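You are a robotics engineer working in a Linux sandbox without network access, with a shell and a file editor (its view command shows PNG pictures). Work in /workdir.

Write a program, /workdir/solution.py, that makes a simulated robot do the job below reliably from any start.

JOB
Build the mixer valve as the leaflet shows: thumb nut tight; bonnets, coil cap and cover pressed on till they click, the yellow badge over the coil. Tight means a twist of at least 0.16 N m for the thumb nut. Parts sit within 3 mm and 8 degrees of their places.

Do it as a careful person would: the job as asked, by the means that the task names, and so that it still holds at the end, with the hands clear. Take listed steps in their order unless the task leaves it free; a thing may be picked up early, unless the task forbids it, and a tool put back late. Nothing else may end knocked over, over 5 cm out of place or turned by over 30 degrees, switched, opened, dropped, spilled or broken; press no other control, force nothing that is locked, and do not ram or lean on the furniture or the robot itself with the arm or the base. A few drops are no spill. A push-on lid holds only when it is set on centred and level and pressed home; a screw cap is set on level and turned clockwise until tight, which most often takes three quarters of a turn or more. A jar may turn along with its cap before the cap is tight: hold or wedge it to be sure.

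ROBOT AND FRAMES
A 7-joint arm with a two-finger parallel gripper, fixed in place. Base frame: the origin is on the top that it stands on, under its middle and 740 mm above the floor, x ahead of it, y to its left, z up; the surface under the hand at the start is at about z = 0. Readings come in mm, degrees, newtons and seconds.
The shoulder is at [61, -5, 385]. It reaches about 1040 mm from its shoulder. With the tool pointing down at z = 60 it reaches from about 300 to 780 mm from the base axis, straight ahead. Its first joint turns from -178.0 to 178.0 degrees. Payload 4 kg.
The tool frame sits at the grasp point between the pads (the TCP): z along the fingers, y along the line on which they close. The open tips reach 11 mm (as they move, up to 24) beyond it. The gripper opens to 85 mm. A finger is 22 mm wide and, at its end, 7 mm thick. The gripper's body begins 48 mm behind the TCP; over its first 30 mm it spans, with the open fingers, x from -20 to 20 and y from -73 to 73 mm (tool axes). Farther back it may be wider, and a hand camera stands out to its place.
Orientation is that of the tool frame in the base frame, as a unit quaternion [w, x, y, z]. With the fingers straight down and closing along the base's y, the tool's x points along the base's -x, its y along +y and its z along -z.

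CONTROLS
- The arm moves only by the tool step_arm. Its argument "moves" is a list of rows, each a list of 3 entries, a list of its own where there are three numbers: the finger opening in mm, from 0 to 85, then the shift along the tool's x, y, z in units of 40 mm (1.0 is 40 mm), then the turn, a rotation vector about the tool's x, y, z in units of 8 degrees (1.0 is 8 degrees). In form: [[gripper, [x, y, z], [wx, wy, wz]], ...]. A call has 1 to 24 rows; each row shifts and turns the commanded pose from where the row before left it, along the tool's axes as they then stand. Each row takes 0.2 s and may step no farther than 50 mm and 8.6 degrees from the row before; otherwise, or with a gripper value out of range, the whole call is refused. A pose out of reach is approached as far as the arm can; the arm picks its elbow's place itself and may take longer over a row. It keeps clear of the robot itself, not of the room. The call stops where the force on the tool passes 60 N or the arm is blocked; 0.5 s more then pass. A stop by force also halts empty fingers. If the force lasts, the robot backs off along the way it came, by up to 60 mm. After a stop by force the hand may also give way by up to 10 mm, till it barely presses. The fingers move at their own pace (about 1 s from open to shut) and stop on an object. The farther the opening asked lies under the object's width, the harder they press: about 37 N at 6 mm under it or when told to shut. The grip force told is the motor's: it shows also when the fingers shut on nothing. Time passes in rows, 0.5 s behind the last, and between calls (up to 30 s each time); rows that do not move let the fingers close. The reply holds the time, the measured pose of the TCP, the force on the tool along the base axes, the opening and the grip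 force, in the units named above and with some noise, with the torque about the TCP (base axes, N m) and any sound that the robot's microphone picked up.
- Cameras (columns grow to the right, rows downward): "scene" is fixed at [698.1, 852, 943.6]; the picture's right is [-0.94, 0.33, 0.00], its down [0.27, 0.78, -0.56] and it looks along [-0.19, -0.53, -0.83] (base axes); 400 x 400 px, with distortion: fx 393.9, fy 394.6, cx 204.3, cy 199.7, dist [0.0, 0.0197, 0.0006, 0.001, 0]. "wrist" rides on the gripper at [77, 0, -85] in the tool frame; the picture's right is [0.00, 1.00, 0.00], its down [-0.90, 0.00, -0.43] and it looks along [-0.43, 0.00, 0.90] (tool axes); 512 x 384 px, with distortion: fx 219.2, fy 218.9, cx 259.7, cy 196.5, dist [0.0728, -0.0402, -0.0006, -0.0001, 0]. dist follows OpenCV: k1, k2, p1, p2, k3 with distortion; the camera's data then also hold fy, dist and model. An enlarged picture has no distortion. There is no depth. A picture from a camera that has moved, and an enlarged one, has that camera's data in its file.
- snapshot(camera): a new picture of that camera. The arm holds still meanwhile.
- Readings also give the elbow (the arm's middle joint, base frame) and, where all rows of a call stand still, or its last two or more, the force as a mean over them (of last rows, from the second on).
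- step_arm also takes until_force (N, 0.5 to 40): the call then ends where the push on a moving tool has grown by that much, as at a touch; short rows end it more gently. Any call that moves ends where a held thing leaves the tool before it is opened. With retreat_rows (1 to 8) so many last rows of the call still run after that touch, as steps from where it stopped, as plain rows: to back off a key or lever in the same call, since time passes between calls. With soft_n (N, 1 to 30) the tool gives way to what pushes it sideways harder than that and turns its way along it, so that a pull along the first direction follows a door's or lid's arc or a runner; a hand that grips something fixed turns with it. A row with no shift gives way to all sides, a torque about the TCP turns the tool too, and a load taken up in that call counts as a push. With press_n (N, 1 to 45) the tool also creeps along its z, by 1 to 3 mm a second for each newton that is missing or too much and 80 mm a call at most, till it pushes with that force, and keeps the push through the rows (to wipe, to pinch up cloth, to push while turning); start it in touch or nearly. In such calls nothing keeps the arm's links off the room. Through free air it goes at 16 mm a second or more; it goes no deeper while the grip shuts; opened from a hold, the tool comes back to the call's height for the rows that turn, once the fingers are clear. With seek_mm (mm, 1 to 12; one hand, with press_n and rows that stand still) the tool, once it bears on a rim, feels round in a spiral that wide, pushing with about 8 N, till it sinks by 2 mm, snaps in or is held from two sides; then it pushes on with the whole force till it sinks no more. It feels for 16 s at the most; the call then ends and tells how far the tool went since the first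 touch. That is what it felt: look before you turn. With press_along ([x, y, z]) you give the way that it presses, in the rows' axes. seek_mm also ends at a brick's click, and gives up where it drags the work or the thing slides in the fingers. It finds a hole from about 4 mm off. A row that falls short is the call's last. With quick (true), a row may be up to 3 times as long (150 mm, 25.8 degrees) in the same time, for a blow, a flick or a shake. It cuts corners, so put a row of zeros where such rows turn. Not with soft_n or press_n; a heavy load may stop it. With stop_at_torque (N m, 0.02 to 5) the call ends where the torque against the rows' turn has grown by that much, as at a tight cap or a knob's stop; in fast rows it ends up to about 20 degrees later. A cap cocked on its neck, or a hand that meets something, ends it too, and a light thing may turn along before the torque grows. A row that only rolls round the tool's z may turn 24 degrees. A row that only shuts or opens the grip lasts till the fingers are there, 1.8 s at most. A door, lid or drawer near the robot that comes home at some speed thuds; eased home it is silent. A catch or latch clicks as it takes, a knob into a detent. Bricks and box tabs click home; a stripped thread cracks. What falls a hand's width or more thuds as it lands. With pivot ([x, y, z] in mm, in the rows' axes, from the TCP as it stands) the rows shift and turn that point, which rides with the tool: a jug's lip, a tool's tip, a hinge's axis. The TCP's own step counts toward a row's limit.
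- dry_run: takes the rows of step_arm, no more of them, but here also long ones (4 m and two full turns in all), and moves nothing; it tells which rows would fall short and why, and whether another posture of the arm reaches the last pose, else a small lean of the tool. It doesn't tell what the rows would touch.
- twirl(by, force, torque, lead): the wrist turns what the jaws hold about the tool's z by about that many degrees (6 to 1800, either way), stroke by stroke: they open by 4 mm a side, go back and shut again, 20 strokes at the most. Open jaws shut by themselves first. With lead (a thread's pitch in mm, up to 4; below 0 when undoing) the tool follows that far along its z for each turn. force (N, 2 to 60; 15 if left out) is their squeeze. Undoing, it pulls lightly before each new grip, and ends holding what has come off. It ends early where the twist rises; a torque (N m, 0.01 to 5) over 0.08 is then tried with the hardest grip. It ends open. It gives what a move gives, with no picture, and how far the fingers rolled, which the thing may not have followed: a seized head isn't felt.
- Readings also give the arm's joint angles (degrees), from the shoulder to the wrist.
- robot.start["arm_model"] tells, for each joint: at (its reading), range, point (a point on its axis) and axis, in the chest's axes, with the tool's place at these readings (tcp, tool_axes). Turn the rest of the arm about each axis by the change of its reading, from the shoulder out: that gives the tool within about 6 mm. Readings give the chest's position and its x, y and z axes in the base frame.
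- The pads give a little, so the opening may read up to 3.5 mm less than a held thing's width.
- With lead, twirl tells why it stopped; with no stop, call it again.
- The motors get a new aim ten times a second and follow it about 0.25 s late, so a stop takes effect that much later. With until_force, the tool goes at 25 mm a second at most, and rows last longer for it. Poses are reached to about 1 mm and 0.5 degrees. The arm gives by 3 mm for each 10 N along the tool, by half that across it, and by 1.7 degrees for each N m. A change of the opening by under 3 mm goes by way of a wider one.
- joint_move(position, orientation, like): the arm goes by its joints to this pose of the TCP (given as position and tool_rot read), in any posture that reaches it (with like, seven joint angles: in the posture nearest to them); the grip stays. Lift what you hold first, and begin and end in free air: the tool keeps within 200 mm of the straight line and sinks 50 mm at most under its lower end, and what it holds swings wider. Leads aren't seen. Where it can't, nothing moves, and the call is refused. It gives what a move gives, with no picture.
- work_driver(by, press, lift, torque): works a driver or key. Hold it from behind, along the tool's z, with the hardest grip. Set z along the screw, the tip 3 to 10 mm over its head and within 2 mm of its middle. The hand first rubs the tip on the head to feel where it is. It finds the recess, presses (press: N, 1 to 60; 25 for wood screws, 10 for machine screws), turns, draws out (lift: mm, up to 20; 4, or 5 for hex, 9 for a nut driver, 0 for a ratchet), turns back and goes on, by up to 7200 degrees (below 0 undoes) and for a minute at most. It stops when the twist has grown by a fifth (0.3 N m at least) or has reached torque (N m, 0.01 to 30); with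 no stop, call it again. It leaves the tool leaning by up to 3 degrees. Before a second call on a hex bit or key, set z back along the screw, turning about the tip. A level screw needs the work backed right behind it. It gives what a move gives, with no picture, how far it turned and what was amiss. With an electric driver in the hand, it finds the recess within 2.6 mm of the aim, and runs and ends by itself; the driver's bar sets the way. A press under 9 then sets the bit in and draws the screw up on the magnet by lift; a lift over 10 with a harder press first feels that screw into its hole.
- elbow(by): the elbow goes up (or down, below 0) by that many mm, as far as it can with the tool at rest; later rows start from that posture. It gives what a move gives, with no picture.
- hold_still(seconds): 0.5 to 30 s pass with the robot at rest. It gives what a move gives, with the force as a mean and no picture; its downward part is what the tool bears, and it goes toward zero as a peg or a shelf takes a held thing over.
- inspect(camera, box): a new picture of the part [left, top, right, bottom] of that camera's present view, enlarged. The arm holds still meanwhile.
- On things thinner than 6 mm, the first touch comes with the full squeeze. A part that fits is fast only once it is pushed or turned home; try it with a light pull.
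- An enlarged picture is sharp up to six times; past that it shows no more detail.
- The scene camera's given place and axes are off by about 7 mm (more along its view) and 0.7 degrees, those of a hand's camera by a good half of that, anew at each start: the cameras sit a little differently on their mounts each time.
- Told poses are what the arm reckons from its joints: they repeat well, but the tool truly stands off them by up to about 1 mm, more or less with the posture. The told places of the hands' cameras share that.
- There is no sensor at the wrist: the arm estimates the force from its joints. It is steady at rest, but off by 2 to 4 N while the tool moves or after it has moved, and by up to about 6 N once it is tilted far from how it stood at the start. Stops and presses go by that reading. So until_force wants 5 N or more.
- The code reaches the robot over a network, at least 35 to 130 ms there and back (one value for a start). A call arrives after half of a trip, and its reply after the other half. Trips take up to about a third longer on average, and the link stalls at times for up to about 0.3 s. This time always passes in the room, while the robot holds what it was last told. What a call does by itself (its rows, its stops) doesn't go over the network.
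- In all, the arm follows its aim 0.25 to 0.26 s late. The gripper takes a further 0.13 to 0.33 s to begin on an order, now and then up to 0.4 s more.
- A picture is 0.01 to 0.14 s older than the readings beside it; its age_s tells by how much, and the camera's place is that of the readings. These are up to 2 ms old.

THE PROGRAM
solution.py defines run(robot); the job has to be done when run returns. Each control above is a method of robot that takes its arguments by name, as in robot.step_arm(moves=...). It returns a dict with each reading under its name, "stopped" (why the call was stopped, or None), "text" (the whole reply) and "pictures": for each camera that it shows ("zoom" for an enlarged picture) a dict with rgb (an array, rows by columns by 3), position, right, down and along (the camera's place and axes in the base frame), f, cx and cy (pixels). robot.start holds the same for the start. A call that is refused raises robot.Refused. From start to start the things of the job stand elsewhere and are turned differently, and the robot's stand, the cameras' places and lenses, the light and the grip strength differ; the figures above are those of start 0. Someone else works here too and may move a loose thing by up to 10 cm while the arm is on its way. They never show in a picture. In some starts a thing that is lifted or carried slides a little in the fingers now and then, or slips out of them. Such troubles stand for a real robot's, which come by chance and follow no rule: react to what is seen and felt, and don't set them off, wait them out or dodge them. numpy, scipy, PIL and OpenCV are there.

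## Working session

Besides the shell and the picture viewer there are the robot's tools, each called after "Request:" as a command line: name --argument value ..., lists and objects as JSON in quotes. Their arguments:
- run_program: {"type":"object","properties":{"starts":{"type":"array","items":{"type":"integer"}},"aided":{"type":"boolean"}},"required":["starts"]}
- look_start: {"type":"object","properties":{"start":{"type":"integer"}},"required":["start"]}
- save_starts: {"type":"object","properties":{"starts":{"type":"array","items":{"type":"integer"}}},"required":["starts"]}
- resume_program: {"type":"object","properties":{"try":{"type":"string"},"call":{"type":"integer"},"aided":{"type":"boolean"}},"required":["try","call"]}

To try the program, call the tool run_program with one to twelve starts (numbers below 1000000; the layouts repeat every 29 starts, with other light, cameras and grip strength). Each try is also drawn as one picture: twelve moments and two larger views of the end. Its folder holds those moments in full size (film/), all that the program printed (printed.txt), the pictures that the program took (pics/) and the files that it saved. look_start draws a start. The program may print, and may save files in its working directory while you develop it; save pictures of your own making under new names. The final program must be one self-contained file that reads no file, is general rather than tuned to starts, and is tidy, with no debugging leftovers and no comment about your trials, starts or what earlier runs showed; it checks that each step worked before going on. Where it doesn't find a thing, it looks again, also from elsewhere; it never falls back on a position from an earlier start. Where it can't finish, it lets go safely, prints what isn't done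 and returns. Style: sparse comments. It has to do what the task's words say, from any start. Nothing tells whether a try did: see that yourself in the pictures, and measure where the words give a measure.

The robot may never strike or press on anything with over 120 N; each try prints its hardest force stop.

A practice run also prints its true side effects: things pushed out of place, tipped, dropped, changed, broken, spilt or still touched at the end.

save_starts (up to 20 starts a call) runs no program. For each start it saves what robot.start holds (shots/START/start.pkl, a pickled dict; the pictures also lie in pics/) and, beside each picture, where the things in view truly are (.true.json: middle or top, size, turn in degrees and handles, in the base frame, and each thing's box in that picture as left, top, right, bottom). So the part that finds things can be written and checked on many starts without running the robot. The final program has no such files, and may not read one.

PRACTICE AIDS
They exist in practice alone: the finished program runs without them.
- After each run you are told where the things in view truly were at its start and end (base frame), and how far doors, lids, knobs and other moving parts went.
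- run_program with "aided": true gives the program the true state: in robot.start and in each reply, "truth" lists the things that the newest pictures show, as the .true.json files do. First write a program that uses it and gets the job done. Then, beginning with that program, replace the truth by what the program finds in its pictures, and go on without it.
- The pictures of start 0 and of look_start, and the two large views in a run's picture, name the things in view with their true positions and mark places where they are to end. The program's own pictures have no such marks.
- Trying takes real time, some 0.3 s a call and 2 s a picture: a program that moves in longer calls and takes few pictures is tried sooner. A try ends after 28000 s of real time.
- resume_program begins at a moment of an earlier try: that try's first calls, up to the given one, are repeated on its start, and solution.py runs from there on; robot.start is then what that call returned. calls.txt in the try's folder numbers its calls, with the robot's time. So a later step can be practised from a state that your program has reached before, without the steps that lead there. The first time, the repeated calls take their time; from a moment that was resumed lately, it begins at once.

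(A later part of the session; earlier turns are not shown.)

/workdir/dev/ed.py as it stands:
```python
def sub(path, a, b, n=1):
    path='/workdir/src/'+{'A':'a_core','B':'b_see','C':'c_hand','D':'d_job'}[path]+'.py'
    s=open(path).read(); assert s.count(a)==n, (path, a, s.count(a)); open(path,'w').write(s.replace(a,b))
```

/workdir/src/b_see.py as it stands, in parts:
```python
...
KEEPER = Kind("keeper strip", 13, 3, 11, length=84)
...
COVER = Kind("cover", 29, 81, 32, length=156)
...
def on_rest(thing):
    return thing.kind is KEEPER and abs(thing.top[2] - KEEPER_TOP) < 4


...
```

```bash
cd /workdir && cat dev/t20.py && cat dev/top4.py && cd dev && python t20.py; cd ..; cat src/b_see.py
```

```text
from ld import *
import time
globals().update(src('a_core','b_see','c_hand','d_job'))
r,L=next(logs('030_start80')); l=L[-1]
j=Job.__new__(Job); j.failed_grips=[]; j.bench=b=Bench(*l['body']); b.leaflet=[list(x) for x in l['blocks'] if x[3]==214]
b.note_rest(View(l['pic'],l['mount']))
def show(t,step):
    t0=time.time(); w=j.grasps(t,step)
    print(t.top,len(w),'%.1fs'%(time.time()-t0),[(round(c,1),h.offset,h.skew,round(attitude(*h.tool_at(t,y))[1]),o) for c,h,y,o in w[:3]])
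show(Thing(KEEPER,np.array([734.6,278.9,7.3]),118),STEPS[8])
b.rest=[]
show(Thing(KEEPER,np.array([760,300,3.]),22),STEPS[8])
show(Thing(KEEPER,np.array([610,347,3.]),30),STEPS[8])
show(Thing(KEEPER,np.array([728,318,17.]),30),STEPS[8])
show(Thing(KEEPER,np.array([689,206,17.]),61),STEPS[8])
for k in ROUND: print(k.name,min(0.5*k.depth,k.height-2)==0.5*k.depth,end='; ')


import random as _rnd
STEPS[:] = [STEPS[8]]
_sv = Job.survey
def _s2(self, aside):
    if not self.bench.things: _sv(self, 130)
    return _sv(self, aside)
Job.survey = _s2
class _Dropped(Exception): pass
def _p(self, step):
    arm, bench, hold = self.arm, self.bench, self.hold
    for _ in range(200):
        spot = np.array([*bench.rest[0][:2], 0]) + [_rnd.uniform(-22, 22), _rnd.uniform(-22, 22), _rnd.uniform(45, 90)]
        p, axes = hold.tool_for(spot, _rnd.uniform(0, 360))
        if workable(p, axes) and abs(attitude(p, axes)[0]) < 90 and room(np.vstack([hand(50), hold.points()]), p, axes, bench.blocks()) > 8 and self.try_travel(p, axes):
            arm.grip(50); arm.send(arm.still(3)); self.hold = None; arm.rise(40); self.last_seen = spot
            raise _Dropped
    raise Stuck('nospot')
Job.put_on = _p
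def _b(self):
    _rnd.seed(int(self.robot.start['position'][0] * 10))
    self.measure_body(self.find_body()); self.survey(0); self.survey(-110)
    for n in range(7):
        try: self.fit(self.todo[0])
        except _Dropped: print('OK', n, np.round(self.bench.rest[0][:3]))
Job.build = _b
[734.6 278.9   7.3] 198 0.1s [(np.float64(21.4), -30, 20, 10, 42), (np.float64(22.3), -30, 20, -10, 42), (np.float64(22.9), -30, 20, 20, 42)]
[760. 300.   3.] 72 0.1s [(np.float64(1.0), 0, 0, 10, 42), (np.float64(1.5), 7, 0, 10, 42), (np.float64(1.5), -7, 0, 10, 42)]
[610. 347.   3.] 156 0.1s [(np.float64(0.1), 0, 0, 0, 42), (np.float64(0.5), 7, 0, 0, 42), (np.float64(1.0), 0, 0, -10, 42)]
[728. 318.  17.] 222 0.2s [(np.float64(1.1), 0, 0, 10, 42), (np.float64(1.5), 7, 0, 10, 42), (np.float64(1.5), -7, 0, 10, 42)]
[689. 206.  17.] 366 0.4s [(np.float64(22.4), -7, 20, 30, 42), (np.float64(22.4), 0, 20, 40, 42), (np.float64(22.8), -20, 20, 30, 42)]
coil True; blue bonnet True; red bonnet True; thumb nut True; coil cap True; sleeve True; piston True; spring True; plunger True; 

@dataclass(frozen=True)
class Kind:
    """Depth is how far down to grip; edge and hole are rings on the top, under is a ring on the underside."""
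    name: str
    radius: float
    height: float
    depth: float
    edge: float = 0.0
    hole: float = 0.0
    under: float = 0.0
    warmth: tuple = (-0.08, 0.3)
    length: float = 0.0


SLEEVE = Kind("sleeve", 9.5, 31, 14, 9.4, 6.6)
PISTON = Kind("piston", 6, 22, 11, 5.25, warmth=(0.24, 9))
SPRING = Kind("spring", 6, 19, 11, 5.3)
BLUE_BONNET = Kind("blue bonnet", 14.5, 26, 19, 14.1, under=10, warmth=(-9, -0.05))
RED_BONNET = Kind("red bonnet", 14.5, 26, 19, 14.1, under=10, warmth=(0.35, 9))
KEEPER = Kind("keeper strip", 13, 3, 11, length=84)
NUT = Kind("thumb nut", 13, 15, 11.5, 12.1, 3.3, under=6.5, warmth=(0.22, 9))
PLUNGER = Kind("plunger", 6, 38, 16, 5.25, warmth=(-0.08, 0.24))
COIL = Kind("coil", 18, 27, 18, 17.3, 9.7)
CAP = Kind("coil cap", 12.5, 15, 11.5, 12.1, under=7)
COVER = Kind("cover", 29, 81, 32, length=156)
COVER_ON_SIDE = Kind("cover", 40.3, 58, 16, length=156)
COVER_ON_TOP = Kind("cover", 29, 81, 16, length=156)
BADGE, KEEPER_TOP = 47.3, 17.0
BONNETS = BLUE_BONNET, RED_BONNET
TIPPED = COVER_ON_SIDE, COVER_ON_TOP
ROUND = COIL, BLUE_BONNET, RED_BONNET, NUT, CAP, SLEEVE, PISTON, SPRING, PLUNGER


class Plan:
    """A view redrawn from straight above, true to scale at height z."""

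    def __init__(self, view, z, scale=2.5):
        self.view, self.z, self.scale = view, z, scale
        rows, columns = view.rgb.shape[:2]
        corners = view.on_level([[0, 0], [columns, 0], [0, rows], [columns, rows]], z)[:, :2]
        self.corner = np.maximum(corners.min(0), corners.mean(0) - 300)
        size = (np.minimum(corners.max(0), corners.mean(0) + 300) - self.corner) * scale
        pixels = view.pixels(self.places(np.stack(np.mgrid[:int(size[0]), :int(size[1])], -1)))
        self.seen = view.inside(pixels)
        self.rgb = cv2.GaussianBlur(view.sample(pixels, view.rgb).astype(np.float32), (0, 0), 0.9)
        dx, dy = np.gradient(self.rgb, axis=(0, 1))
        grain = (dx * dx - dy * dy + 2j * dx * dy).sum(-1)
        slope = np.sqrt(abs(grain)) / (0.025 * self.rgb.mean(-1) + 1.2)
        self.grain = grain / (abs(grain) + 1e-6) * np.clip(slope - 0.3, 0, 1) * self.seen

    def places(self, cells):
        return np.concatenate([self.corner + cells / self.scale, np.full_like(cells[..., :1], self.z, float)], -1)

    def match(self, pattern, weight=1):
        """How well the edges round each cell run as the pattern's do."""
        return sum(cv2.filter2D((part(self.grain) * weight).astype(np.float32), -1, part(pattern))
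                   for part in (np.real, np.imag))

    def circles(self, radius, z, least=0.5):
        """Where level circles of that radius lie at height z, and how much of each shows."""
        eye = self.view.eye
        shrink = (eye[2] - z) / (eye[2] - self.z)
        radius = radius / shrink * self.scale
        x, y = np.mgrid[-int(radius) - 3:int(radius) + 4, -int(radius) - 3:int(radius) + 4]
        band = np.exp(-0.5 * (np.hypot(x, y) - radius) ** 2)
        score = self.match(band * np.exp(2j * np.arctan2(y, x)) / band.sum())
        cells = np.argwhere((score > least) & (score == ndimage.maximum_filter(score, 9)))
        found = zip(eye + (self.places(cells) - eye) * shrink, score[tuple(cells.T)])
        return sorted(found, key=lambda circle: -circle[1])

    def along(self, points, angle):
        """How well the points lie on an edge that runs at that angle."""
        eye = self.view.eye
        level = eye + (points - eye) * (eye[2] - self.z) / (eye[2] - points[..., 2:])
        cells = np.moveaxis((level[..., :2] - self.corner) * self.scale, -1, 0)
        grain = ndimage.map_coordinates(self.grain, cells, order=1)
        return -np.real(grain * np.exp(-2j * np.radians(angle))).mean(-1)


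@dataclass(eq=False)
class Thing:
    """A part: the middle of its top, and where its long axis, its badge or its fallen top points."""
    kind: Kind
    top: np.ndarray
    yaw: float = 0.0
    score: float = 1.0
    tilt: float = 0.0

    @classmethod
    def about(cls, kind, middle, yaw, score, tilt):
        return cls(kind, middle + kind.height / 2 * stance(yaw, tilt)[:, 2], yaw, score, tilt)

    @property
    def middle(self):
        return self.top - self.kind.height / 2 * stance(self.yaw, self.tilt)[:, 2]


def unlike(rgb, tint):
    return np.linalg.norm((tints(rgb) - tint) * [1, 0.7], axis=-1)


def looks_like(kind, view, top, bench):
    face = view.colour(ring(top, 4.7 if kind is SPRING else 0.8 * kind.edge))
    core = view.colour(ring(top, 2.5))
    green, warm = tints(face) - bench
    # Glare can bleach a brass top, but not its flank.
    flank = view.pixels(np.vstack([ring(top - z * UP, kind.radius) for z in (0.7, 3, 6)]))
    brass = warm > 0.04 and np.percentile(tints(view.sample(flank, view.rgb))[:, 1], 70) > bench[1] + 0.3
    grey = green < -0.1 and -0.08 < warm < 0.3
    pin = -0.2 < (tints(view.colour(ring(top + 5 * UP, 1.5))) - bench)[1] < 0.45
    solid = 0.6 < core.mean() / (face.mean() + 1) < 1.6 and abs(tints(core) - tints(face))[0] < 0.08
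    return {COIL: grey, SLEEVE: grey, SPRING: grey and not solid, CAP: grey and solid and not brass,
            BLUE_BONNET: pin and green < -0.15 and warm < -0.05, RED_BONNET: pin and green < -0.33 and warm > 0.35,
            NUT: brass, PISTON: solid and brass and face[0] > face[2], PLUNGER: solid and grey and not brass}[kind]


def round_things(plan, bench, kinds=ROUND):
    found = []
    for kind in kinds:
        holes = plan.circles(kind.hole, kind.height) if kind.hole else None
        unders = plan.circles(kind.under, kind.height, 0.65) if kind.under else []
        for top, score in plan.circles(kind.edge, kind.height, 0.68):
            if ((holes is None or any(apart(top, hole) < 1.3 for hole, _ in holes))
                    and all(apart(top, at) > 2.5 for at, _ in unders)
                    and all(apart(top, other.top) > other.kind.radius + kind.radius for other in found)
                    and looks_like(kind, plan.view, top, bench)):
                found.append(Thing(kind, top, 0.0, score))
    return found


def keepers(plan):
    outer, inner = ([p for p, _ in plan.circles(radius, KEEPER_TOP, 0.55)] for radius in (4.3, 3.6))
    return [Thing(KEEPER, (a + b) / 2, heading(b - a)) for k, a in enumerate(outer) for b in outer[:k]
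            if 47 < apart(a, b) < 57 and any(apart(c, (a + b) / 2) < 1.2 for c in inner)][:1]


def covers(plan, bench):
    view, found = plan.view, []
    for badge, _ in plan.circles(20, COVER.height, 0.6):
        if is_yellow(view.colour(ring(badge, 18))):
            scores = []
            for yaw in range(360):
                line = badge + np.linspace(-115, 20, 28)[:, None] * unit(yaw)
                side = unit(yaw + 90)
                at = view.pixels(np.vstack([line[:18] + k * 25 * side for k in (-1, 1)]))
                dark = (tints(view.sample(at))[:, 0] < bench[0] - 0.1) | ~view.inside(at)
                scores.append(2 * dark.mean() + sum(plan.along(line + k * 28.9 * side, yaw) for k in (-1, 1)))
            yaw = int(np.argmax(scores))
            found.append(Thing(COVER, badge - BADGE * unit(yaw), yaw, scores[yaw] / 4))
    return found


def things_in(view, bench):
    plan = Plan(view, 25)
    large = keepers(plan) + covers(plan, bench)
    return large + [thing for thing in round_things(plan, bench) if all(
        block_distance(thing.top[None] * FLAT, np.array([block_of(other)]))[0] > 4 for other in large)]


def silhouette(kind, yaw, tilt, scale):
    """The distance of each cell from the part's outline as seen from above, below 0 inside."""
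    pieces = [(kind.radius, 0, kind.height)]
    if kind is NUT:
        pieces = [(12.8, 6, 15), (6.5, 0, 6)]
    elif kind in BONNETS:
        pieces.append((3, 26, 31))
    elif kind in TIPPED:
        pieces = [(kind.radius, (kind.height - kind.length) / 2, (kind.height + kind.length) / 2)]
    size = int((30 + 0.45 * kind.length) * scale)
    x, y = np.tensordot(stance(yaw, 0)[:2, :2].T, np.mgrid[-size:size + 1, -size:size + 1] / scale, 1)
    sin, cos = np.sin(np.radians(tilt)), np.cos(np.radians(tilt))
    inside = np.zeros(x.shape, np.uint8)
    for radius, low, high in pieces:
        beyond = x - np.clip(x, (low - kind.height / 2) * sin, (high - kind.height / 2) * sin)
        inside |= (abs(y) < radius) & (beyond ** 2 <= cos ** 2 * (radius ** 2 - y ** 2))
    outward, inward = (cv2.distanceTransform(mask, cv2.DIST_L2, 5) for mask in (1 - inside, inside))
    return cv2.GaussianBlur(outward - inward, (0, 0), 1) / scale


def fallen(kind, view, near, bench, least):
    """The part lying on its side or upside down near the spot, in a view from straight above."""
    plan = Plan(view, kind.height, 1) if kind in TIPPED else Plan(view, kind.radius)
    places = plan.places(np.stack(np.indices(plan.seen.shape), -1))
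    telling = (plan.seen * view.sample(view.pixels(places), bench.unexplained(view, 1.5))).astype(np.float32)
    foreign = ndimage.binary_closing(unlike(plan.rgb, bench.tint) > 0.11, iterations=4 if kind is SPRING else 1)
    evidence = np.where(ndimage.binary_fill_holes(foreign), telling, -telling)
    warm = cv2.GaussianBlur(tints(plan.rgb)[..., 1] - bench.tint[1], (0, 0), 6)
    low, high = (0.24, 9) if kind is COIL else kind.warmth
    allowed = (np.linalg.norm((places - near) * FLAT, axis=-1) < 25 + kind.length / 2) & (low < warm) & (warm < high)
    best = None
    for tilt in (90, 157 if kind in BONNETS else 180)[:1 + bool(kind.under)]:
        for yaw in range(0, 1 if tilt == 180 else 360 if kind.under else 180, 2 if kind in TIPPED else 4):
            distance = silhouette(kind, yaw, tilt, plan.scale)
            inside, border, edge = distance < 0, abs(distance - 2.2) < 1.4, np.exp(-2 * distance ** 2)
            area = 0.5 * (inside / inside.sum() - border / border.sum())
            dx, dy = np.gradient(distance)
            colour = cv2.filter2D(evidence, -1, area)
            shape = plan.match(edge * np.exp(2j * np.arctan2(dy, dx)) / edge.sum(), telling)
            score = allowed * (colour + shape) / (1 + cv2.filter2D(telling, -1, abs(area)))
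            if score.max() > (best[0] if best else least + 0.1 * (kind in TIPPED)):
                best = score.max(), places[np.unravel_index(score.argmax(), score.shape)], yaw, tilt
    if best is None:
        return None
    score, middle, yaw, tilt = best
    if kind in TIPPED:
        exact = refined(Thing(kind, middle, yaw), view)
        return Thing(kind, exact.top, exact.yaw, score)
    if tilt > 90:
        return Thing.about(kind, middle * FLAT + (kind.height / 2 + 4.5 * (kind in BONNETS)) * UP, yaw, score, 180)
    if kind is CAP:
        groove = np.mgrid[2:5.5:8j, -7:7:8j, 12:13].reshape(3, -1).T
        yaw = max(yaw, yaw + 180, key=lambda a: plan.along(middle + groove @ stance(a, 0).T, a + 90))
    return Thing.about(kind, middle, yaw, score, 90)


def on_rest(thing):
    return thing.kind is KEEPER and abs(thing.top[2] - KEEPER_TOP) < 4


def block_of(thing):
    """x, y, heading, half length, half breadth, rounding and top of an upright block."""
    kind = thing.kind
    if kind.length:
        return [*thing.top[:2], thing.yaw, kind.length / 2, 28 if on_rest(thing) else kind.radius, 0, thing.top[2]]
    if thing.tilt:
        return [*thing.middle[:2], thing.yaw, kind.height / 2 + 3, kind.radius, 0, 2 * thing.middle[2]]
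    return [*thing.top[:2], 0, 0, 0, kind.radius, thing.top[2] + 5 * (kind in BONNETS)]


def block_distance(points, blocks):
    """For each point, the distance to the nearest block."""
    x, y, yaw, length, breadth, rounding, top = blocks.T
    local = (points[:, :1] - x + 1j * (points[:, 1:2] - y)) * np.exp(-1j * np.radians(yaw))
    a, b = abs(local.real) - length, abs(local.imag) - breadth
    beside = np.hypot(np.maximum(a, 0), np.maximum(b, 0)) + np.minimum(np.maximum(a, b), 0) - rounding
    above = points[:, 2:] - top
    return (np.hypot(np.maximum(beside, 0), np.maximum(above, 0)) + np.minimum(np.maximum(beside, above), 0)).min(1)


def top_edges(kind, top, yaw):
    if not kind.length:
        return [ring(top, radius) for radius in (kind.edge, kind.hole) if radius]
    ahead, side = unit(yaw), unit(yaw + 90)
    if kind is KEEPER:
        length, breadth, rings = 42, 13, [(-27, 4.3), (0, 3.6), (27, 4.3)]
    else:
        length, breadth, rings = 77.3, kind.radius - 0.15, [(BADGE, 20)] * (kind is COVER)
    t = np.linspace(-0.85, 0.85, 20)[:, None]
    return ([ring(top + u * ahead, radius, 0, 345, 24) for u, radius in rings]
            + [top + t * length * ahead + k * breadth * side for k in (-1, 1)]
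            + [top + t[::2] * breadth * side + k * length * ahead for k in (-1, 1)])


def refined(thing, view):
    kind = thing.kind
    rise = 10 if kind is KEEPER else 1e-3
    values, share = fit(view, lambda v: top_edges(kind, v[:3], v[3]), [*thing.top, thing.yaw], [5, 5, rise, 5],
                        (3, 2, 1.2, 0.7) if kind.length else (1.2, 0.8, 0.6))
    return Thing(kind, np.array([*values[:2], max(values[2], kind.height)]), values[3], share)


def shows(thing, view, slack):
    """Whether the view shows the thing's top where it is thought to be."""
    kind = thing.kind
    marks = {COVER: [(BADGE, 20)], KEEPER: [(-27, 4.3), (27, 4.3)]}.get(kind, [(0, kind.edge), (0, kind.hole)])
    plan = Plan(view, thing.top[2])
    return all(any(apart(at, thing.top + u * unit(thing.yaw)) < slack for at, _ in plan.circles(radius, plan.z, 0.4))
               for u, radius in marks if radius)


def shows_fitted(thing, view):
    """Stacked parts have like outlines, so the brightness of the middle has to be right too."""
    deck = view.colour(ring(thing.top * FLAT + DECK * UP, 22)).mean()
    bright = view.colour(ring(thing.top, 2)).mean() > 0.72 * deck
    expected = {PISTON: True, SPRING: False, RED_BONNET: True, BLUE_BONNET: True, CAP: False}.get(thing.kind, bright)
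    return bright == expected and shows(thing, view, 2.5)


class Bench:
    """What is known of the bench round the valve body."""
    CELL, HALF = 4, 160

    def __init__(self, origin, yaw, tint):
        self.origin, self.yaw, self.tint = origin, yaw, tint
        steps = np.moveaxis(np.mgrid[-self.HALF:self.HALF, -self.HALF:self.HALF, :1], 0, -1)[:, :, 0]
        self.cells = origin * FLAT + self.CELL * steps
        self.bare = np.zeros(steps.shape[:2], bool)
        self.pale, self.inland = self.bare.copy(), np.zeros(self.bare.shape)
        self.things, self.leaflet, self.rest, self.body = [], [], [], []
        for u, length, breadth, rounding, top in (
                (-1.5, 100, 38, 0, 7), (-2.5, 78, 29, 0, 68), (MIDDLE, 74, 25, 0, DECK), (POST, 0, 0, 5.5, POST_TOP),
                (BLUE, 0, 0, 14.5, SEAT_TOP), (RED, 0, 0, 14.5, SEAT_TOP), (TUBE, 0, 0, 9, TUBE_TOP)):
            self.body.append([*self.on_body(u)[:2], yaw, length, breadth, rounding, top])

    def on_body(self, u, z=0.0):
        return self.origin + u * unit(self.yaw) + z * UP

    def blocks(self, without=None):
        rest = self.rest
        if without and without.kind is KEEPER:
            rest = [] if on_rest(without) else rest[1:]
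        return np.array(self.body + self.leaflet + rest + [block_of(t) for t in self.things if t is not without])

    def is_bare(self, rgb):
        return (unlike(rgb, self.tint) < 0.085) & (rgb[..., 1] > 25)

    def note_bare(self, view):
        at = view.pixels(self.cells)
        rgb, seen = view.sample(at), view.inside(at)
        self.bare |= seen & self.is_bare(rgb)
        self.pale |= seen & (rgb.min(-1) > 70)
        self.inland = self.CELL * (ndimage.distance_transform_edt(ndimage.distance_transform_edt(~self.bare) < 10) - 10)

    def find_leaflet(self):
        """The leaflet is a tent, 420 wide, 265 high and 193 deep; it shows by its front edge."""
        evidence = np.where(self.bare, -1, self.pale).astype(np.float32)
        x, y = self.CELL * np.mgrid[-60:61, -60:61]
        best = 0.35, None
        for yaw in range(0, 360, 2):
            local = (x + 1j * y) * np.exp(-1j * np.radians(yaw))
            along, behind = abs(local.real), local.imag
            paper = (along < 210) & (behind > 0) & (behind < 24)
            border = (along < 234) & (abs(behind) < 24) & ~paper
            score = cv2.filter2D(evidence, -1, (paper * 0.5 / paper.sum() - border * 0.5 / border.sum()),
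                                 borderType=cv2.BORDER_CONSTANT)
            if score.max() > best[0]:
                best = score.max(), yaw, self.cells[np.unravel_index(score.argmax(), score.shape)]
        if best[1] is not None:
            _, yaw, edge = best
            self.leaflet = [[*(edge + (front + 193) / 2 * unit(yaw + 90))[:2], yaw, 214, (193 - front) / 2, 0,
                             min(2 * front + 24, 270)] for front in range(-4, 130, 8)]

    def note_rest(self, view):
        """The keeper's wooden rest, if the view shows it: the whole frame, then its two high bars."""
        plan, best = Plan(view, 10, 1), 0.35
        wood = (plan.seen & (tints(plan.rgb)[..., 1] > self.tint[1] + 0.5)).astype(np.float32)
        for yaw in range(0, 180, 2):
            x, y = abs(np.tensordot(stance(yaw, 0)[:2, :2].T, np.mgrid[-55:56, -55:56], 1))
            frame = (x < 37) & (y < 25) & ((x > 29) | (abs(y - 19) < 3.5))
            gaps = (x < 44) & (y < 32) & ~frame
            score = cv2.filter2D(wood, -1, frame / frame.sum() - gaps / gaps.sum(), borderType=cv2.BORDER_CONSTANT)
            if score.max() > best:
                best, middle = score.max(), plan.places(np.array(np.unravel_index(score.argmax(), score.shape)))
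                self.rest = [[*(middle + u * unit(yaw))[:2], yaw, half, 25, 0, KEEPER_TOP - KEEPER.height]
                             for u, half in ((0, 37), (-33, 4), (33, 4))]

    def leaflet_side(self):
        return (self.leaflet[0][:2] - self.origin[:2]) @ unit(self.yaw + 90)[:2] if self.leaflet else -1

    def bears(self, points, margin):
        """Whether there is bench under all these points, that far from its edge."""
        cells = np.round((points - self.origin)[:, :2] / self.CELL).astype(int) + self.HALF
        return self.inland[tuple(np.clip(cells, 0, 2 * self.HALF - 1).T)].min() > margin

    def unexplained(self, view, margin):
        """The pixels that show none of the known things."""
        mask = np.ones(view.rgb.shape[:2], np.uint8)
        for x, y, yaw, length, breadth, rounding, top in self.blocks():
            corners = np.array(list(product((-length, length), (-breadth, breadth), (0, top))))
            hull = [x, y, 0] + ring(corners[:, None], rounding + margin, 0, 330, 12) @ stance(yaw, 0).T
            cv2.fillConvexPoly(mask, cv2.convexHull(view.pixels(hull).reshape(-1, 2).clip(-2000, 2000).astype(int)), 0)
        return mask

    def strays(self, view, kind):
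        """Where the view shows something of about the kind's size on the bench that is not accounted for."""
        labels, _ = ndimage.label((unlike(view.soft, self.tint) > 0.11) * self.unexplained(view, 3))
        if kind is COVER:
            return [p for p, _, breadth, _ in patches(view, labels > 0, 50) if breadth > 45 and self.bears(p[None], 8)]
        cut_off = np.concatenate([[0], labels[0], labels[-1], labels[:, 0], labels[:, -1]])
        return [p for p, length, breadth, _ in patches(view, ~np.isin(labels, cut_off), 8)
                if 5 < breadth < 55 and 10 < length < 100 and self.bears(p[None], 8)]

    def note_things(self, view):
        def gone(thing):
            at = view.pixels(ring(thing.top, 0.7 * thing.kind.radius))
            return view.inside(at).all() and self.is_bare(view.sample(at)).mean() > 0.7

        self.things = [thing for thing in self.things if not gone(thing)]
        fixed, seen = np.array(self.body + self.leaflet), []
        for thing in things_in(view, self.tint):
            sight = np.vstack([np.linspace(thing.top, view.eye, 80), thing.top * FLAT])
            behind = view.on_level(view.pixels(thing.top[None]), 5)
            bolt_head = thing.kind.radius < 7 and block_distance(behind, fixed[:1])[0] < 0
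            if block_distance(sight, fixed).min() > 1 and not bolt_head:
                thing.score -= 0.3 * apart(view.eye, thing.top) / view.eye[2]
                same = [old for old in self.things if apart(old.top, thing.top) < old.kind.radius + thing.kind.radius]
                if all(old.score < thing.score + 0.1 for old in same):
                    self.things = [old for old in self.things if old not in same] + [thing]
                    seen.append(thing)
        return seen
```

```bash
cd /workdir/dev && python - <<'E'
from ed import sub
sub('C','''    skews = {KEEPER: (0, 20, -20), COVER: (0, 12, -12, 22, -22)}.get(kind, [0])
''','''    skews = {KEEPER: [0] if on_rest(thing) else (0, 20, -20), COVER: (0, 12, -12, 22, -22)}.get(kind, [0])
''')
E
python t20.py; cd ..; ./mk dev/dbg.py dev/top4.py; diff dev/final_2.py <(cat src/a_core.py src/b_see.py src/c_hand.py src/d_job.py)
```

```text
[734.6 278.9   7.3] 198 0.2s [(np.float64(21.4), -30, 20, 10, 42), (np.float64(22.3), -30, 20, -10, 42), (np.float64(22.9), -30, 20, 20, 42)]
[760. 300.   3.] 72 0.1s [(np.float64(1.0), 0, 0, 10, 42), (np.float64(1.5), 7, 0, 10, 42), (np.float64(1.5), -7, 0, 10, 42)]
[610. 347.   3.] 156 0.1s [(np.float64(0.1), 0, 0, 0, 42), (np.float64(0.5), 7, 0, 0, 42), (np.float64(1.0), 0, 0, -10, 42)]
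[728. 318.  17.] 74 0.1s [(np.float64(1.1), 0, 0, 10, 42), (np.float64(1.5), 7, 0, 10, 42), (np.float64(1.5), -7, 0, 10, 42)]
[689. 206.  17.] 94 0.1s [(np.float64(24.5), 30, 0, 0, 42), (np.float64(25.5), 30, 0, 0, 35), (np.float64(25.5), -30, 0, 0, 35)]
coil True; blue bonnet True; red bonnet True; thumb nut True; coil cap True; sleeve True; piston True; spring True; plunger True; 578a579,582
> def on_rest(thing):
>     return thing.kind is KEEPER and abs(thing.top[2] - KEEPER_TOP) < 4
> 
> 
583,584c587
<         on_rest = kind is KEEPER and 10 < thing.top[2] < 25
<         return [*thing.top[:2], thing.yaw, kind.length / 2, 28 if on_rest else kind.radius, 0, thing.top[2]]
---
>         return [*thing.top[:2], thing.yaw, kind.length / 2, 28 if on_rest(thing) else kind.radius, 0, thing.top[2]]
649c652
<         self.things, self.leaflet, self.body = [], [], []
---
>         self.things, self.leaflet, self.rest, self.body = [], [], [], []
659c662,665
<         return np.array(self.body + self.leaflet + [block_of(thing) for thing in self.things if thing is not without])
---
>         rest = self.rest
>         if without and without.kind is KEEPER:
>             rest = [] if on_rest(without) else rest[1:]
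>         return np.array(self.body + self.leaflet + rest + [block_of(t) for t in self.things if t is not without])
689a696,709
>     def note_rest(self, view):
>         """The keeper's wooden rest, if the view shows it: the whole frame, then its two high bars."""
>         plan, best = Plan(view, 10, 1), 0.35
>         wood = (plan.seen & (tints(plan.rgb)[..., 1] > self.tint[1] + 0.5)).astype(np.float32)
>         for yaw in range(0, 180, 2):
>             x, y = abs(np.tensordot(stance(yaw, 0)[:2, :2].T, np.mgrid[-55:56, -55:56], 1))
>             frame = (x < 37) & (y < 25) & ((x > 29) | (abs(y - 19) < 3.5))
>             gaps = (x < 44) & (y < 32) & ~frame
>             score = cv2.filter2D(wood, -1, frame / frame.sum() - gaps / gaps.sum(), borderType=cv2.BORDER_CONSTANT)
>             if score.max() > best:
>                 best, middle = score.max(), plan.places(np.array(np.unravel_index(score.argmax(), score.shape)))
>                 self.rest = [[*(middle + u * unit(yaw))[:2], yaw, half, 25, 0, KEEPER_TOP - KEEPER.height]
>                              for u, half in ((0, 37), (-33, 4), (33, 4))]
> 
809,811c829,831
<     shifts = product(offsets, (0, 12, -12, 22, -22) if kind is COVER else [0])
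<     for flip, (offset, skew), lean in product((0, 180)[:1 + bool(kind.length)], shifts,
<                                               (0, 10, -10, 20, -20, 30, -30, 40, 50)):
---
>     skews = {KEEPER: [0] if on_rest(thing) else (0, 20, -20), COVER: (0, 12, -12, 22, -22)}.get(kind, [0])
>     for flip, offset, skew, lean in product((0, 180)[:1 + bool(kind.length)], offsets, skews,
>                                             (0, 10, -10, 20, -20, 30, -30, 40, 50)):
815c835
<         if depth >= min(0.5 * kind.depth, kind.height - 2):
---
>         if depth >= (-3 if kind is KEEPER else 0.5 * kind.depth):
871c891
<         self.todo, self.failed_grips = list(STEPS), []
---
>         self.todo, self.failed_grips, self.looked_empty = list(STEPS), [], []
1097,1098c1117,1119
<                     failures = sum(np.linalg.norm(turn_between(axes, other)) < 8 for other in self.failed_grips)
<                     ways.append((cost + strain(p, axes) + crowding + narrowness + 6 * failures, hold, yaw, opening))
---
>                     doubt = sum(6 * (np.linalg.norm(turn_between(axes, other)) < 8) + 8 * (apart(p, at) < 9)
>                                 for at, other in self.failed_grips)
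>                     ways.append((cost + strain(p, axes) + crowding + narrowness + doubt, hold, yaw, opening))
1120c1141,1143
<         if thing.kind is COVER_ON_SIDE:
---
>         if kind is KEEPER:
>             bench.note_rest(view)
>         elif thing.kind is COVER_ON_SIDE:
1141c1164
<             self.failed_grips.append(axes)
---
>             self.failed_grips.append((p, axes))
1147,1149c1170,1173
<         upright = not thing.tilt and kind not in TIPPED
<         if upright and not shows(thing, self.look(thing.top, 18 + max(kind.radius, kind.length / 2)), 2.5):
<             raise Trouble("it has moved")
---
>         if not thing.tilt and kind not in TIPPED and all(apart(thing.top, at) > 2.5 for at in self.looked_empty):
>             if not shows(thing, self.look(thing.top, 18 + max(kind.radius, kind.length / 2)), 2.5):
>                 self.looked_empty.append(thing.top)
>                 raise Trouble("it seems to have moved")
1156c1180
<             self.failed_grips.append(axes)
---
>             self.failed_grips.append((p, axes))
1158,1159d1181
<         if kind is KEEPER and thing.top[2] > 10:
<             bench.body.append(block_of(thing))
1326c1348
<         self.arm.heard, self.failed_grips = "", []
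---
>         self.arm.heard, self.failed_grips, self.looked_empty = "", [], []
```

Request:
run_program --starts '[80,72,67]'

```text
start 80: the program ran to its end; ended at 639 s after 406 calls; force stops 0; side effects: none; picture: runs/031_start80/film.png
truly, at the start (base frame, mm): ceramic sleeve middle [606.0, 146.0, 16.0], turned -142.0 degrees; flow piston middle [341.0, 169.0, 11.0], turned -103.0 degrees; piston spring middle [454.0, 147.0, 10.0], turned -157.0 degrees; ceramic sleeve middle [484.0, 51.0, 16.0], turned -132.0 degrees; flow piston middle [391.0, 152.0, 11.0], turned -121.0 degrees; piston spring middle [471.0, -58.0, 10.0], turned -135.0 degrees; keeper strip middle [728.0, 318.0, 16.0], turned -150.0 degrees; solenoid plunger middle [662.0, 361.0, 19.0], turned -140.0 degrees; copper coil middle [708.0, 435.0, 14.0], turned -114.0 degrees; blue bonnet middle [285.0, 82.0, 16.0], turned -135.0 degrees; red bonnet middle [403.0, -45.0, 16.0], turned -162.0 degrees; thumb nut middle [618.0, 330.0, 8.0], turned -106.0 degrees; coil cap middle [625.0, 452.0, 8.0], turned -145.0 degrees; valve cover middle [890.0, 382.0, 41.0], turned -172.0 degrees; keeper rest middle [728.0, 318.0, 7.0], turned -150.0 degrees; leaflet middle [786.0, 19.0, 133.0], turned -121.0 degrees
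truly, at the end (base frame, mm): ceramic sleeve middle [606.0, 146.0, 16.0], turned -142.0 degrees; flow piston middle [341.0, 169.0, 11.0], turned -103.0 degrees; piston spring middle [454.0, 147.0, 10.0], turned -157.0 degrees; ceramic sleeve middle [484.0, 51.0, 16.0], turned -132.0 degrees; flow piston middle [391.0, 152.0, 11.0], turned -121.0 degrees; piston spring middle [471.0, -58.0, 10.0], turned -135.0 degrees; keeper strip middle [715.0, 332.0, 8.0], turned 121.0 degrees; solenoid plunger middle [662.0, 361.0, 19.0], turned -140.0 degrees; copper coil middle [708.0, 435.0, 14.0], turned -114.0 degrees; blue bonnet middle [285.0, 82.0, 16.0], turned -135.0 degrees; red bonnet middle [403.0, -45.0, 16.0], turned -162.0 degrees; thumb nut middle [618.0, 330.0, 8.0], turned -106.0 degrees; coil cap middle [625.0, 452.0, 8.0], turned -145.0 degrees; valve cover middle [890.0, 382.0, 41.0], turned -172.0 degrees; keeper rest middle [730.0, 339.0, 7.0], turned -149.0 degrees; leaflet middle [786.0, 19.0, 133.0], turned -121.0 degrees
OK 0 [729. 319.  30.]
keeper strip: it seems to have moved
OK 1 [728. 317.  30.]
OK 2 [730. 319.  30.]
OK 3 [728. 313.  16.]
keeper strip: it seems to have moved
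OK 4 [726. 315.  18.]
keeper strip: the grip missed it
keeper strip: the grip missed it
keeper strip: the grip missed it
keeper strip: the grip missed it
keeper strip: the grip missed it
keeper strip: the grip missed it
keeper strip: the grip missed it
keeper strip: the grip missed it
keeper strip: the grip missed it
keeper strip: the grip missed it
Stopped: the keeper strip could not be fitted. Not done: keeper strip

start 72: the program ran to its end; ended at 546 s after 363 calls; force stops 0; side effects: none; picture: runs/031_start72/film.png
truly, at the start (base frame, mm): ceramic sleeve middle [434.0, 139.0, 16.0], turned -165.0 degrees; flow piston middle [412.0, 232.0, 11.0], turned -158.0 degrees; piston spring middle [433.0, -39.0, 10.0], turned -102.0 degrees; ceramic sleeve middle [507.0, 61.0, 16.0], turned -122.0 degrees; flow piston middle [538.0, 86.0, 11.0], turned -160.0 degrees; piston spring middle [505.0, -49.0, 10.0], turned -153.0 degrees; keeper strip middle [758.0, 227.0, 16.0], turned -168.0 degrees; solenoid plunger middle [627.0, 302.0, 19.0], turned -164.0 degrees; copper coil middle [648.0, 499.0, 14.0], turned -102.0 degrees; blue bonnet middle [479.0, -9.0, 16.0], turned -125.0 degrees; red bonnet middle [351.0, -59.0, 16.0], turned -103.0 degrees; thumb nut middle [672.0, 325.0, 8.0], turned -135.0 degrees; coil cap middle [723.0, 414.0, 8.0], turned -130.0 degrees; valve cover middle [834.0, 381.0, 41.0], turned -138.0 degrees
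truly, at the end (base frame, mm): ceramic sleeve middle [434.0, 139.0, 16.0], turned -165.0 degrees; flow piston middle [412.0, 232.0, 11.0], turned -158.0 degrees; piston spring middle [433.0, -39.0, 10.0], turned -102.0 degrees; ceramic sleeve middle [507.0, 61.0, 16.0], turned -122.0 degrees; flow piston middle [538.0, 86.0, 11.0], turned -160.0 degrees; keeper strip middle [719.0, 233.0, 8.0], turned 70.0 degrees; solenoid plunger middle [627.0, 302.0, 19.0], turned -164.0 degrees; copper coil middle [648.0, 499.0, 14.0], turned -102.0 degrees; blue bonnet middle [479.0, -9.0, 16.0], turned -125.0 degrees; red bonnet middle [351.0, -59.0, 16.0], turned -103.0 degrees; thumb nut middle [672.0, 325.0, 8.0], turned -135.0 degrees; coil cap middle [723.0, 414.0, 8.0], turned -130.0 degrees; valve cover middle [834.0, 381.0, 41.0], turned -138.0 degrees; keeper rest middle [722.0, 254.0, 7.0], turned -180.0 degrees; leaflet middle [871.0, 82.0, 133.0], turned -129.0 degrees
OK 0 [758. 228.  12.]
OK 1 [758. 225.   6.]
OK 2 [758. 225.   6.]
keeper strip: the grip missed it
keeper strip: stopped in row 3: the held thing left the tool; the commanded pose is now the measured one
keeper strip: it slipped out of the fingers
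OK 3 [724. 239.   6.]
OK 4 [717. 236. 178.]
OK 5 [717. 248. 178.]
OK 6 [719. 250. 176.]
The mixer valve is built.

start 67: the program ran to its end; ended at 587 s after 379 calls; force stops 0; side effects: none; picture: runs/031_start67/film.png
truly, at the start (base frame, mm): ceramic sleeve middle [434.0, 298.0, 16.0], turned -153.0 degrees; flow piston middle [370.0, 110.0, 11.0], turned -124.0 degrees; piston spring middle [392.0, 230.0, 10.0], turned -119.0 degrees; ceramic sleeve middle [637.0, 99.0, 16.0], turned -143.0 degrees; flow piston middle [518.0, -34.0, 11.0], turned -146.0 degrees; piston spring middle [451.0, -55.0, 10.0], turned -147.0 degrees; keeper strip middle [689.0, 206.0, 16.0], turned -119.0 degrees; solenoid plunger middle [747.0, 307.0, 19.0], turned -117.0 degrees; copper coil middle [649.0, 444.0, 14.0], turned -123.0 degrees; blue bonnet middle [310.0, 143.0, 16.0], turned -141.0 degrees; red bonnet middle [375.0, -82.0, 16.0], turned -104.0 degrees; thumb nut middle [504.0, 312.0, 8.0], turned -159.0 degrees; coil cap middle [587.0, 473.0, 8.0], turned -99.0 degrees; valve cover middle [904.0, 353.0, 41.0], turned -127.0 degrees
truly, at the end (base frame, mm): ceramic sleeve middle [434.0, 298.0, 16.0], turned -153.0 degrees; flow piston middle [370.0, 110.0, 11.0], turned -124.0 degrees; piston spring middle [392.0, 230.0, 10.0], turned -119.0 degrees; ceramic sleeve middle [637.0, 99.0, 16.0], turned -143.0 degrees; flow piston middle [518.0, -34.0, 11.0], turned -146.0 degrees; piston spring middle [451.0, -55.0, 10.0], turned -147.0 degrees; keeper strip middle [687.0, 188.0, 11.0], turned 161.0 degrees; solenoid plunger middle [747.0, 307.0, 19.0], turned -117.0 degrees; copper coil middle [649.0, 444.0, 14.0], turned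 -123.0 degrees; blue bonnet middle [310.0, 143.0, 16.0], turned -141.0 degrees; red bonnet middle [375.0, -82.0, 16.0], turned -104.0 degrees; thumb nut middle [504.0, 312.0, 8.0], turned -159.0 degrees; coil cap middle [587.0, 473.0, 8.0], turned -99.0 degrees; valve cover middle [904.0, 353.0, 41.0], turned -127.0 degrees; keeper rest middle [698.0, 195.0, 7.0], turned -81.0 degrees; leaflet middle [810.0, 24.0, 133.0], turned -136.0 degrees
OK 0 [689. 207.  60.]
keeper strip: the grip missed it
keeper strip: the grip missed it
keeper strip: the grip missed it
keeper strip: the grip missed it
keeper strip: the grip missed it
keeper strip: the grip missed it
keeper strip: the grip missed it
OK 1 [698. 212.  64.]
OK 2 [706. 220.  72.]
OK 3 [709. 221.  74.]
OK 4 [702. 194.  98.]
OK 5 [703. 195. 100.]
OK 6 [701. 196. 100.]
The mixer valve is built.
```

```bash
cd /workdir && ls runs/031_start80 && tail -n 120 runs/031_start80/out.txt | cut -c1-220
```

```text
calls.txt
film
film.png
log.pkl
out.txt
pics
printed.txt
solution.py
spy.txt
#37 p18 t47 survey 130 ->  | [670.4 483.5 327.5] [-0. 32.] w 85.2   J 
#54 p26 t84 survey 0 ->  | [766.2 398.8 326. ] [ 0. 35.] w 85.2   J 
#70 p34 t114 survey -110 ->  | [851.6 324.8 324.7] [-0. 40.] w 85.2   J 
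#73 p35 t132 identify keeper strip [728.6 319.1  15.5]  0.5 -> <keeper strip [728.4 318.8  15.2] yaw -150 tilt 0 s 1.00> | [675.8 289.1 109.4] [ 5. 10.] w 41.5   J 
#82 p37 t142 pick <keeper strip [728.4 318.8  15.2] yaw -150 tilt 0 s 1.00> keeper strip ->  | [724.4 316.2  60.4] [ 4. 10.] w 26.0 foot 42.6  J [27 73  6 44 -8 53  8]
OK 0 [729. 319.  30.]
#93 p39 t159 identify keeper strip [720.  303.   15.5]  0.5 -> <keeper strip [720.6 302.6  12.1] yaw -136 tilt 0 s 1.00> | [667.2 251.6 118.1] [22.  2.] w 42.0   J 
#97 p40 t163 pick <keeper strip [720.6 302.6  12.1] yaw -136 tilt 0 s 1.00> keeper strip -> EXC | [715.9 297.6  68.2] [19.  0.] w 42.0   J [25 80  3 24 -4 75 20]
keeper strip: it seems to have moved
#99 p40 t166 free_hand keeper strip ->  | [715.5 297.6  98.5] [19.  0.] w 54.0   J 
#106 p42 t176 identify keeper strip [719.9 302.9  15.5]  0.5 -> <keeper strip [720.4 302.7  10. ] yaw -136 tilt 0 s 1.00> | [668.1 251.7 118.7] [22.  3.] w 42.0   J 
#114 p43 t186 pick <keeper strip [720.4 302.7  10. ] yaw -136 tilt 0 s 1.00> keeper strip ->  | [731.1 313.9  57. ] [19. 10.] w 26.0 foot 34.3  J [24 75  0 40 -4 55 23]
#119 p43 t196 set_down keeper strip ->  | [569.3 412.   66.6] [-9. 10.] w 40.0   J [43 62  8 71 -9 38 -4]
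#122 p44 t199 identify keeper strip [553.7 403.2   1.5]  0.5 -> <keeper strip [556.2 404.7   1.5] yaw -150 tilt 0 s 0.99> | [490.2 366.1 104.6] [-10.   3.] w 42.0   J 
#131 p46 t210 pick <keeper strip [556.2 404.7   1.5] yaw -150 tilt 0 s 0.99> keeper strip ->  | [555.8 405.4  50.8] [-9.  0.] w 26.0 foot 26.6  J [42 67  7 60 -8 53 -5]
OK 1 [728. 317.  30.]
#143 p48 t230 identify keeper strip [725.9 296.7  15.5]  0.5 -> <keeper strip [726.1 296.9  10.1] yaw 108 tilt 0 s 1.00> | [659.8 266.  118.6] [0. 3.] w 85.2   J 
#152 p50 t242 pick <keeper strip [726.1 296.9  10.1] yaw 108 tilt 0 s 1.00> keeper strip ->  | [732.6 271.9  57.4] [-74.  10.] w 25.5 foot 39.2  J [ 31  80  26  29 -16  70 -74]
#157 p50 t253 set_down keeper strip ->  | [688.7 135.9  66.9] [18. 10.] w 40.5   J [10 61 -2 74 -3 36 22]
#160 p51 t256 identify keeper strip [665.7 123.2   1.5]  0.5 -> <keeper strip [668.5 123.7   1.5] yaw -149 tilt 0 s 0.99> | [602.8  86.2 104.9] [21.  2.] w 42.5   J 
#169 p53 t266 pick <keeper strip [668.5 123.7   1.5] yaw -149 tilt 0 s 0.99> keeper strip ->  | [668.4 123.8  50.6] [20. -0.] w 26.0 foot 26.7  J [12 65  0 65  0 50 20]
OK 2 [730. 319.  30.]
#181 p55 t286 identify keeper strip [727.6 277.2  15.5]  0.5 -> <keeper strip [729.2 277.1   5.6] yaw 82 tilt 0 s 0.99> | [717.8 204.5 118.7] [65.  3.] w 42.5   J 
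#190 p57 t296 pick <keeper strip [729.2 277.1   5.6] yaw 82 tilt 0 s 0.99> keeper strip ->  | [726.5 257.3  56.4] [61. -0.] w 26.0 foot 34.6  J [19 80 -9 27  9 73 59]
#195 p57 t306 set_down keeper strip ->  | [694.3 159.1  65.4] [76.  0.] w 40.5   J [ 10  68 -11  54  12  58  70]
#198 p58 t309 identify keeper strip [693.7 179.2   1.5]  0.5 -> <keeper strip [694.2 179.3   1.5] yaw 91 tilt 0 s 1.00> | [694.6 106.4 104.3] [81.  2.] w 42.5   J 
#207 p60 t318 pick <keeper strip [694.2 179.3   1.5] yaw 91 tilt 0 s 1.00> keeper strip ->  | [694.4 172.   50.1] [76.  0.] w 26.0 foot 26.0  J [ 11  70 -11  53  12  57  70]
OK 3 [728. 313.  16.]
#220 p62 t341 identify keeper strip [708.9 296.9  15.5]  0.5 -> <keeper strip [708.4 296.8  12.4] yaw 166 tilt 0 s 1.00> | [638.3 315.3 119. ] [-44.   3.] w 41.5   J 
#224 p63 t344 pick <keeper strip [708.4 296.8  12.4] yaw 166 tilt 0 s 1.00> keeper strip -> EXC | [708.1 296.8  67.8] [-39.   0.] w 41.5   J [ 27  78  10  29 -10  73 -36]
keeper strip: it seems to have moved
#226 p63 t347 free_hand keeper strip ->  | [708.1 297.2  98.8] [-39.   0.] w 53.5   J 
#233 p65 t358 identify keeper strip [708.5 296.8  15.5]  0.5 -> <keeper strip [708.5 296.6  12.8] yaw 166 tilt 0 s 1.00> | [636.9 315.1 117.8] [-43.   2.] w 42.5   J 
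#241 p66 t367 pick <keeper strip [708.5 296.6  12.8] yaw 166 tilt 0 s 1.00> keeper strip ->  | [708.7 296.1  57.3] [-39.  -0.] w 26.0 foot 41.2  J [ 26  79   8  28  -9  73 -36]
OK 4 [726. 315.  18.]
#253 p68 t387 identify keeper strip [711.3 319.8  15.5]  0.5 -> <keeper strip [712.2 319.9   7.5] yaw 114 tilt 0 s 1.00> | [645.9 287.8 118.8] [0. 2.] w 85.2   J 
#260 p69 t398 pick <keeper strip [712.2 319.9   7.5] yaw 114 tilt 0 s 1.00> keeper strip -> EXC | [702.1 343.3  30.4] [65. 10.] w 34.8   J [ 21  81 -12  32   3  64  70]
keeper strip: the grip missed it
#262 p69 t401 free_hand keeper strip ->  | [700.6 342.6  89.9] [65. 10.] w 47.5   J 
#270 p71 t414 identify keeper strip [711.4 320.3  15.5]  0.5 -> <keeper strip [712.4 320.7   7.8] yaw 108 tilt 0 s 1.00> | [731.2 261.4 109. ] [87. 10.] w 42.5   J 
#278 p72 t427 pick <keeper strip [712.4 320.7   7.8] yaw 108 tilt 0 s 1.00> keeper strip -> EXC | [719.9 295.7  29. ] [-76.  10.] w 36.8   J [ 33  82  23  30 -14  68 -77]
keeper strip: the grip missed it
#280 p72 t431 free_hand keeper strip ->  | [719.3 294.8  89.9] [-76.  10.] w 48.8   J 
#287 p74 t441 identify keeper strip [713.2 320.8  15.5]  0.5 -> <keeper strip [714.4 321.2   7.4] yaw 109 tilt 0 s 0.99> | [647.  288.7 118.5] [0. 2.] w 85.2   J 
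#294 p75 t452 pick <keeper strip [714.4 321.2   7.4] yaw 109 tilt 0 s 0.99> keeper strip -> EXC | [704.9 334.7  28.9] [62. 40.] w 36.5   J [ -2  85 -42  50   2  44  87]
keeper strip: the grip missed it
#296 p75 t455 free_hand keeper strip ->  | [704.2 334.3  90.3] [62. 40.] w 48.8   J 
#302 p77 t466 identify keeper strip [713.4 323.3  15.5]  0.5 -> <keeper strip [714.3 323.8   7.1] yaw 111 tilt 0 s 1.00> | [647.7 291.2 118.6] [0. 2.] w 85.2   J 
#309 p78 t477 pick <keeper strip [714.3 323.8   7.1] yaw 111 tilt 0 s 1.00> keeper strip -> EXC | [717.4 305.4  29.1] [-74.  30.] w 36.5   J [ 45  84  32  35  -2  62 -90]
keeper strip: the grip missed it
#311 p78 t480 free_hand keeper strip ->  | [717.2 304.9  90.1] [-74.  30.] w 49.2   J 
#318 p80 t493 identify keeper strip [712.5 325.   15.5]  0.5 -> <keeper strip [713.4 325.2   7.3] yaw 114 tilt 0 s 0.99> | [645.9 292.  118.8] [-0.  3.] w 85.2   J 
#325 p81 t503 pick <keeper strip [713.4 325.2   7.3] yaw 114 tilt 0 s 0.99> keeper strip -> EXC | [703.3 334.8  27.7] [67. 50.] w 36.5   J [ -6  94 -54  41   6  54  96]
keeper strip: the grip missed it
#327 p81 t506 free_hand keeper strip ->  | [703.4 333.5  90.4] [67. 50.] w 49.2   J 
#333 p83 t518 identify keeper strip [712.1 327.   15.5]  0.5 -> <keeper strip [713.  326.8   6.8] yaw 115 tilt 0 s 1.00> | [647.1 294.  118.6] [-0.  2.] w 85.2   J 
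#340 p84 t529 pick <keeper strip [713.  326.8   6.8] yaw 115 tilt 0 s 1.00> keeper strip -> EXC | [720.8 306.   29. ] [-70.  20.] w 36.8   J [ 38  80  20  36  -1  60 -80]
keeper strip: the grip missed it
#342 p84 t532 free_hand keeper strip ->  | [719.4 305.6  89.9] [-70.  20.] w 49.5   J 
#348 p86 t544 identify keeper strip [712.7 327.3  15.5]  0.5 -> <keeper strip [713.9 327.2   7.3] yaw 117 tilt 0 s 0.99> | [646.9 294.4 118. ] [0. 2.] w 85.2   J 
#355 p87 t555 pick <keeper strip [713.9 327.2   7.3] yaw 117 tilt 0 s 0.99> keeper strip -> EXC | [713.8 313.9  26.9] [-69.  50.] w 37.2   J [ 60  94  60  39 -12  59 -94]
keeper strip: the grip missed it
#357 p87 t558 free_hand keeper strip ->  | [713.5 313.8  90.2] [-69.  50.] w 49.5   J 
#363 p89 t569 identify keeper strip [712.2 329.2  15.5]  0.5 -> <keeper strip [713.4 329.5   7.9] yaw 118 tilt 0 s 1.00> | [646.4 296.4 118.2] [-0.  3.] w 85.2   J 
#370 p90 t580 pick <keeper strip [713.4 329.5   7.9] yaw 118 tilt 0 s 1.00> keeper strip -> EXC | [724.6 305.9  29.6] [-67.  10.] w 36.5   J [ 36  83  33  30 -26  67 -64]
keeper strip: the grip missed it
#372 p90 t583 free_hand keeper strip ->  | [723.8 306.3  91.1] [-67.  10.] w 49.2   J 
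#379 p92 t594 identify keeper strip [713.  330.5  15.5]  0.5 -> <keeper strip [714.1 330.7   6.4] yaw 119 tilt 0 s 0.99> | [646.9 296.8 119.1] [0. 2.] w 85.2   J 
#386 p93 t605 pick <keeper strip [714.1 330.7   6.4] yaw 119 tilt 0 s 0.99> keeper strip -> EXC | [717.1 315.   27.9] [-67.  40.] w 36.8   J [ 58  89  58  44 -23  54 -80]
keeper strip: the grip missed it
#388 p93 t608 free_hand keeper strip ->  | [716.3 314.5  89.6] [-67.  40.] w 48.5   J 
#394 p95 t619 identify keeper strip [712.6 331.2  15.5]  0.5 -> <keeper strip [713.6 331.3   7.4] yaw 121 tilt 0 s 1.00> | [646.9 297.7 117.8] [0. 2.] w 85.2   J 
#402 p96 t632 pick <keeper strip [713.6 331.3   7.4] yaw 121 tilt 0 s 1.00> keeper strip -> EXC | [727.1 308.4  29.5] [116. -10.] w 36.0   J [ 31  82  13  29  -4  65 112]
keeper strip: the grip missed it
#404 p96 t636 free_hand keeper strip ->  | [726.3 307.7  90.6] [116. -10.] w 48.0   J 
Stopped: the keeper strip could not be fitted. Not done: keeper strip
```

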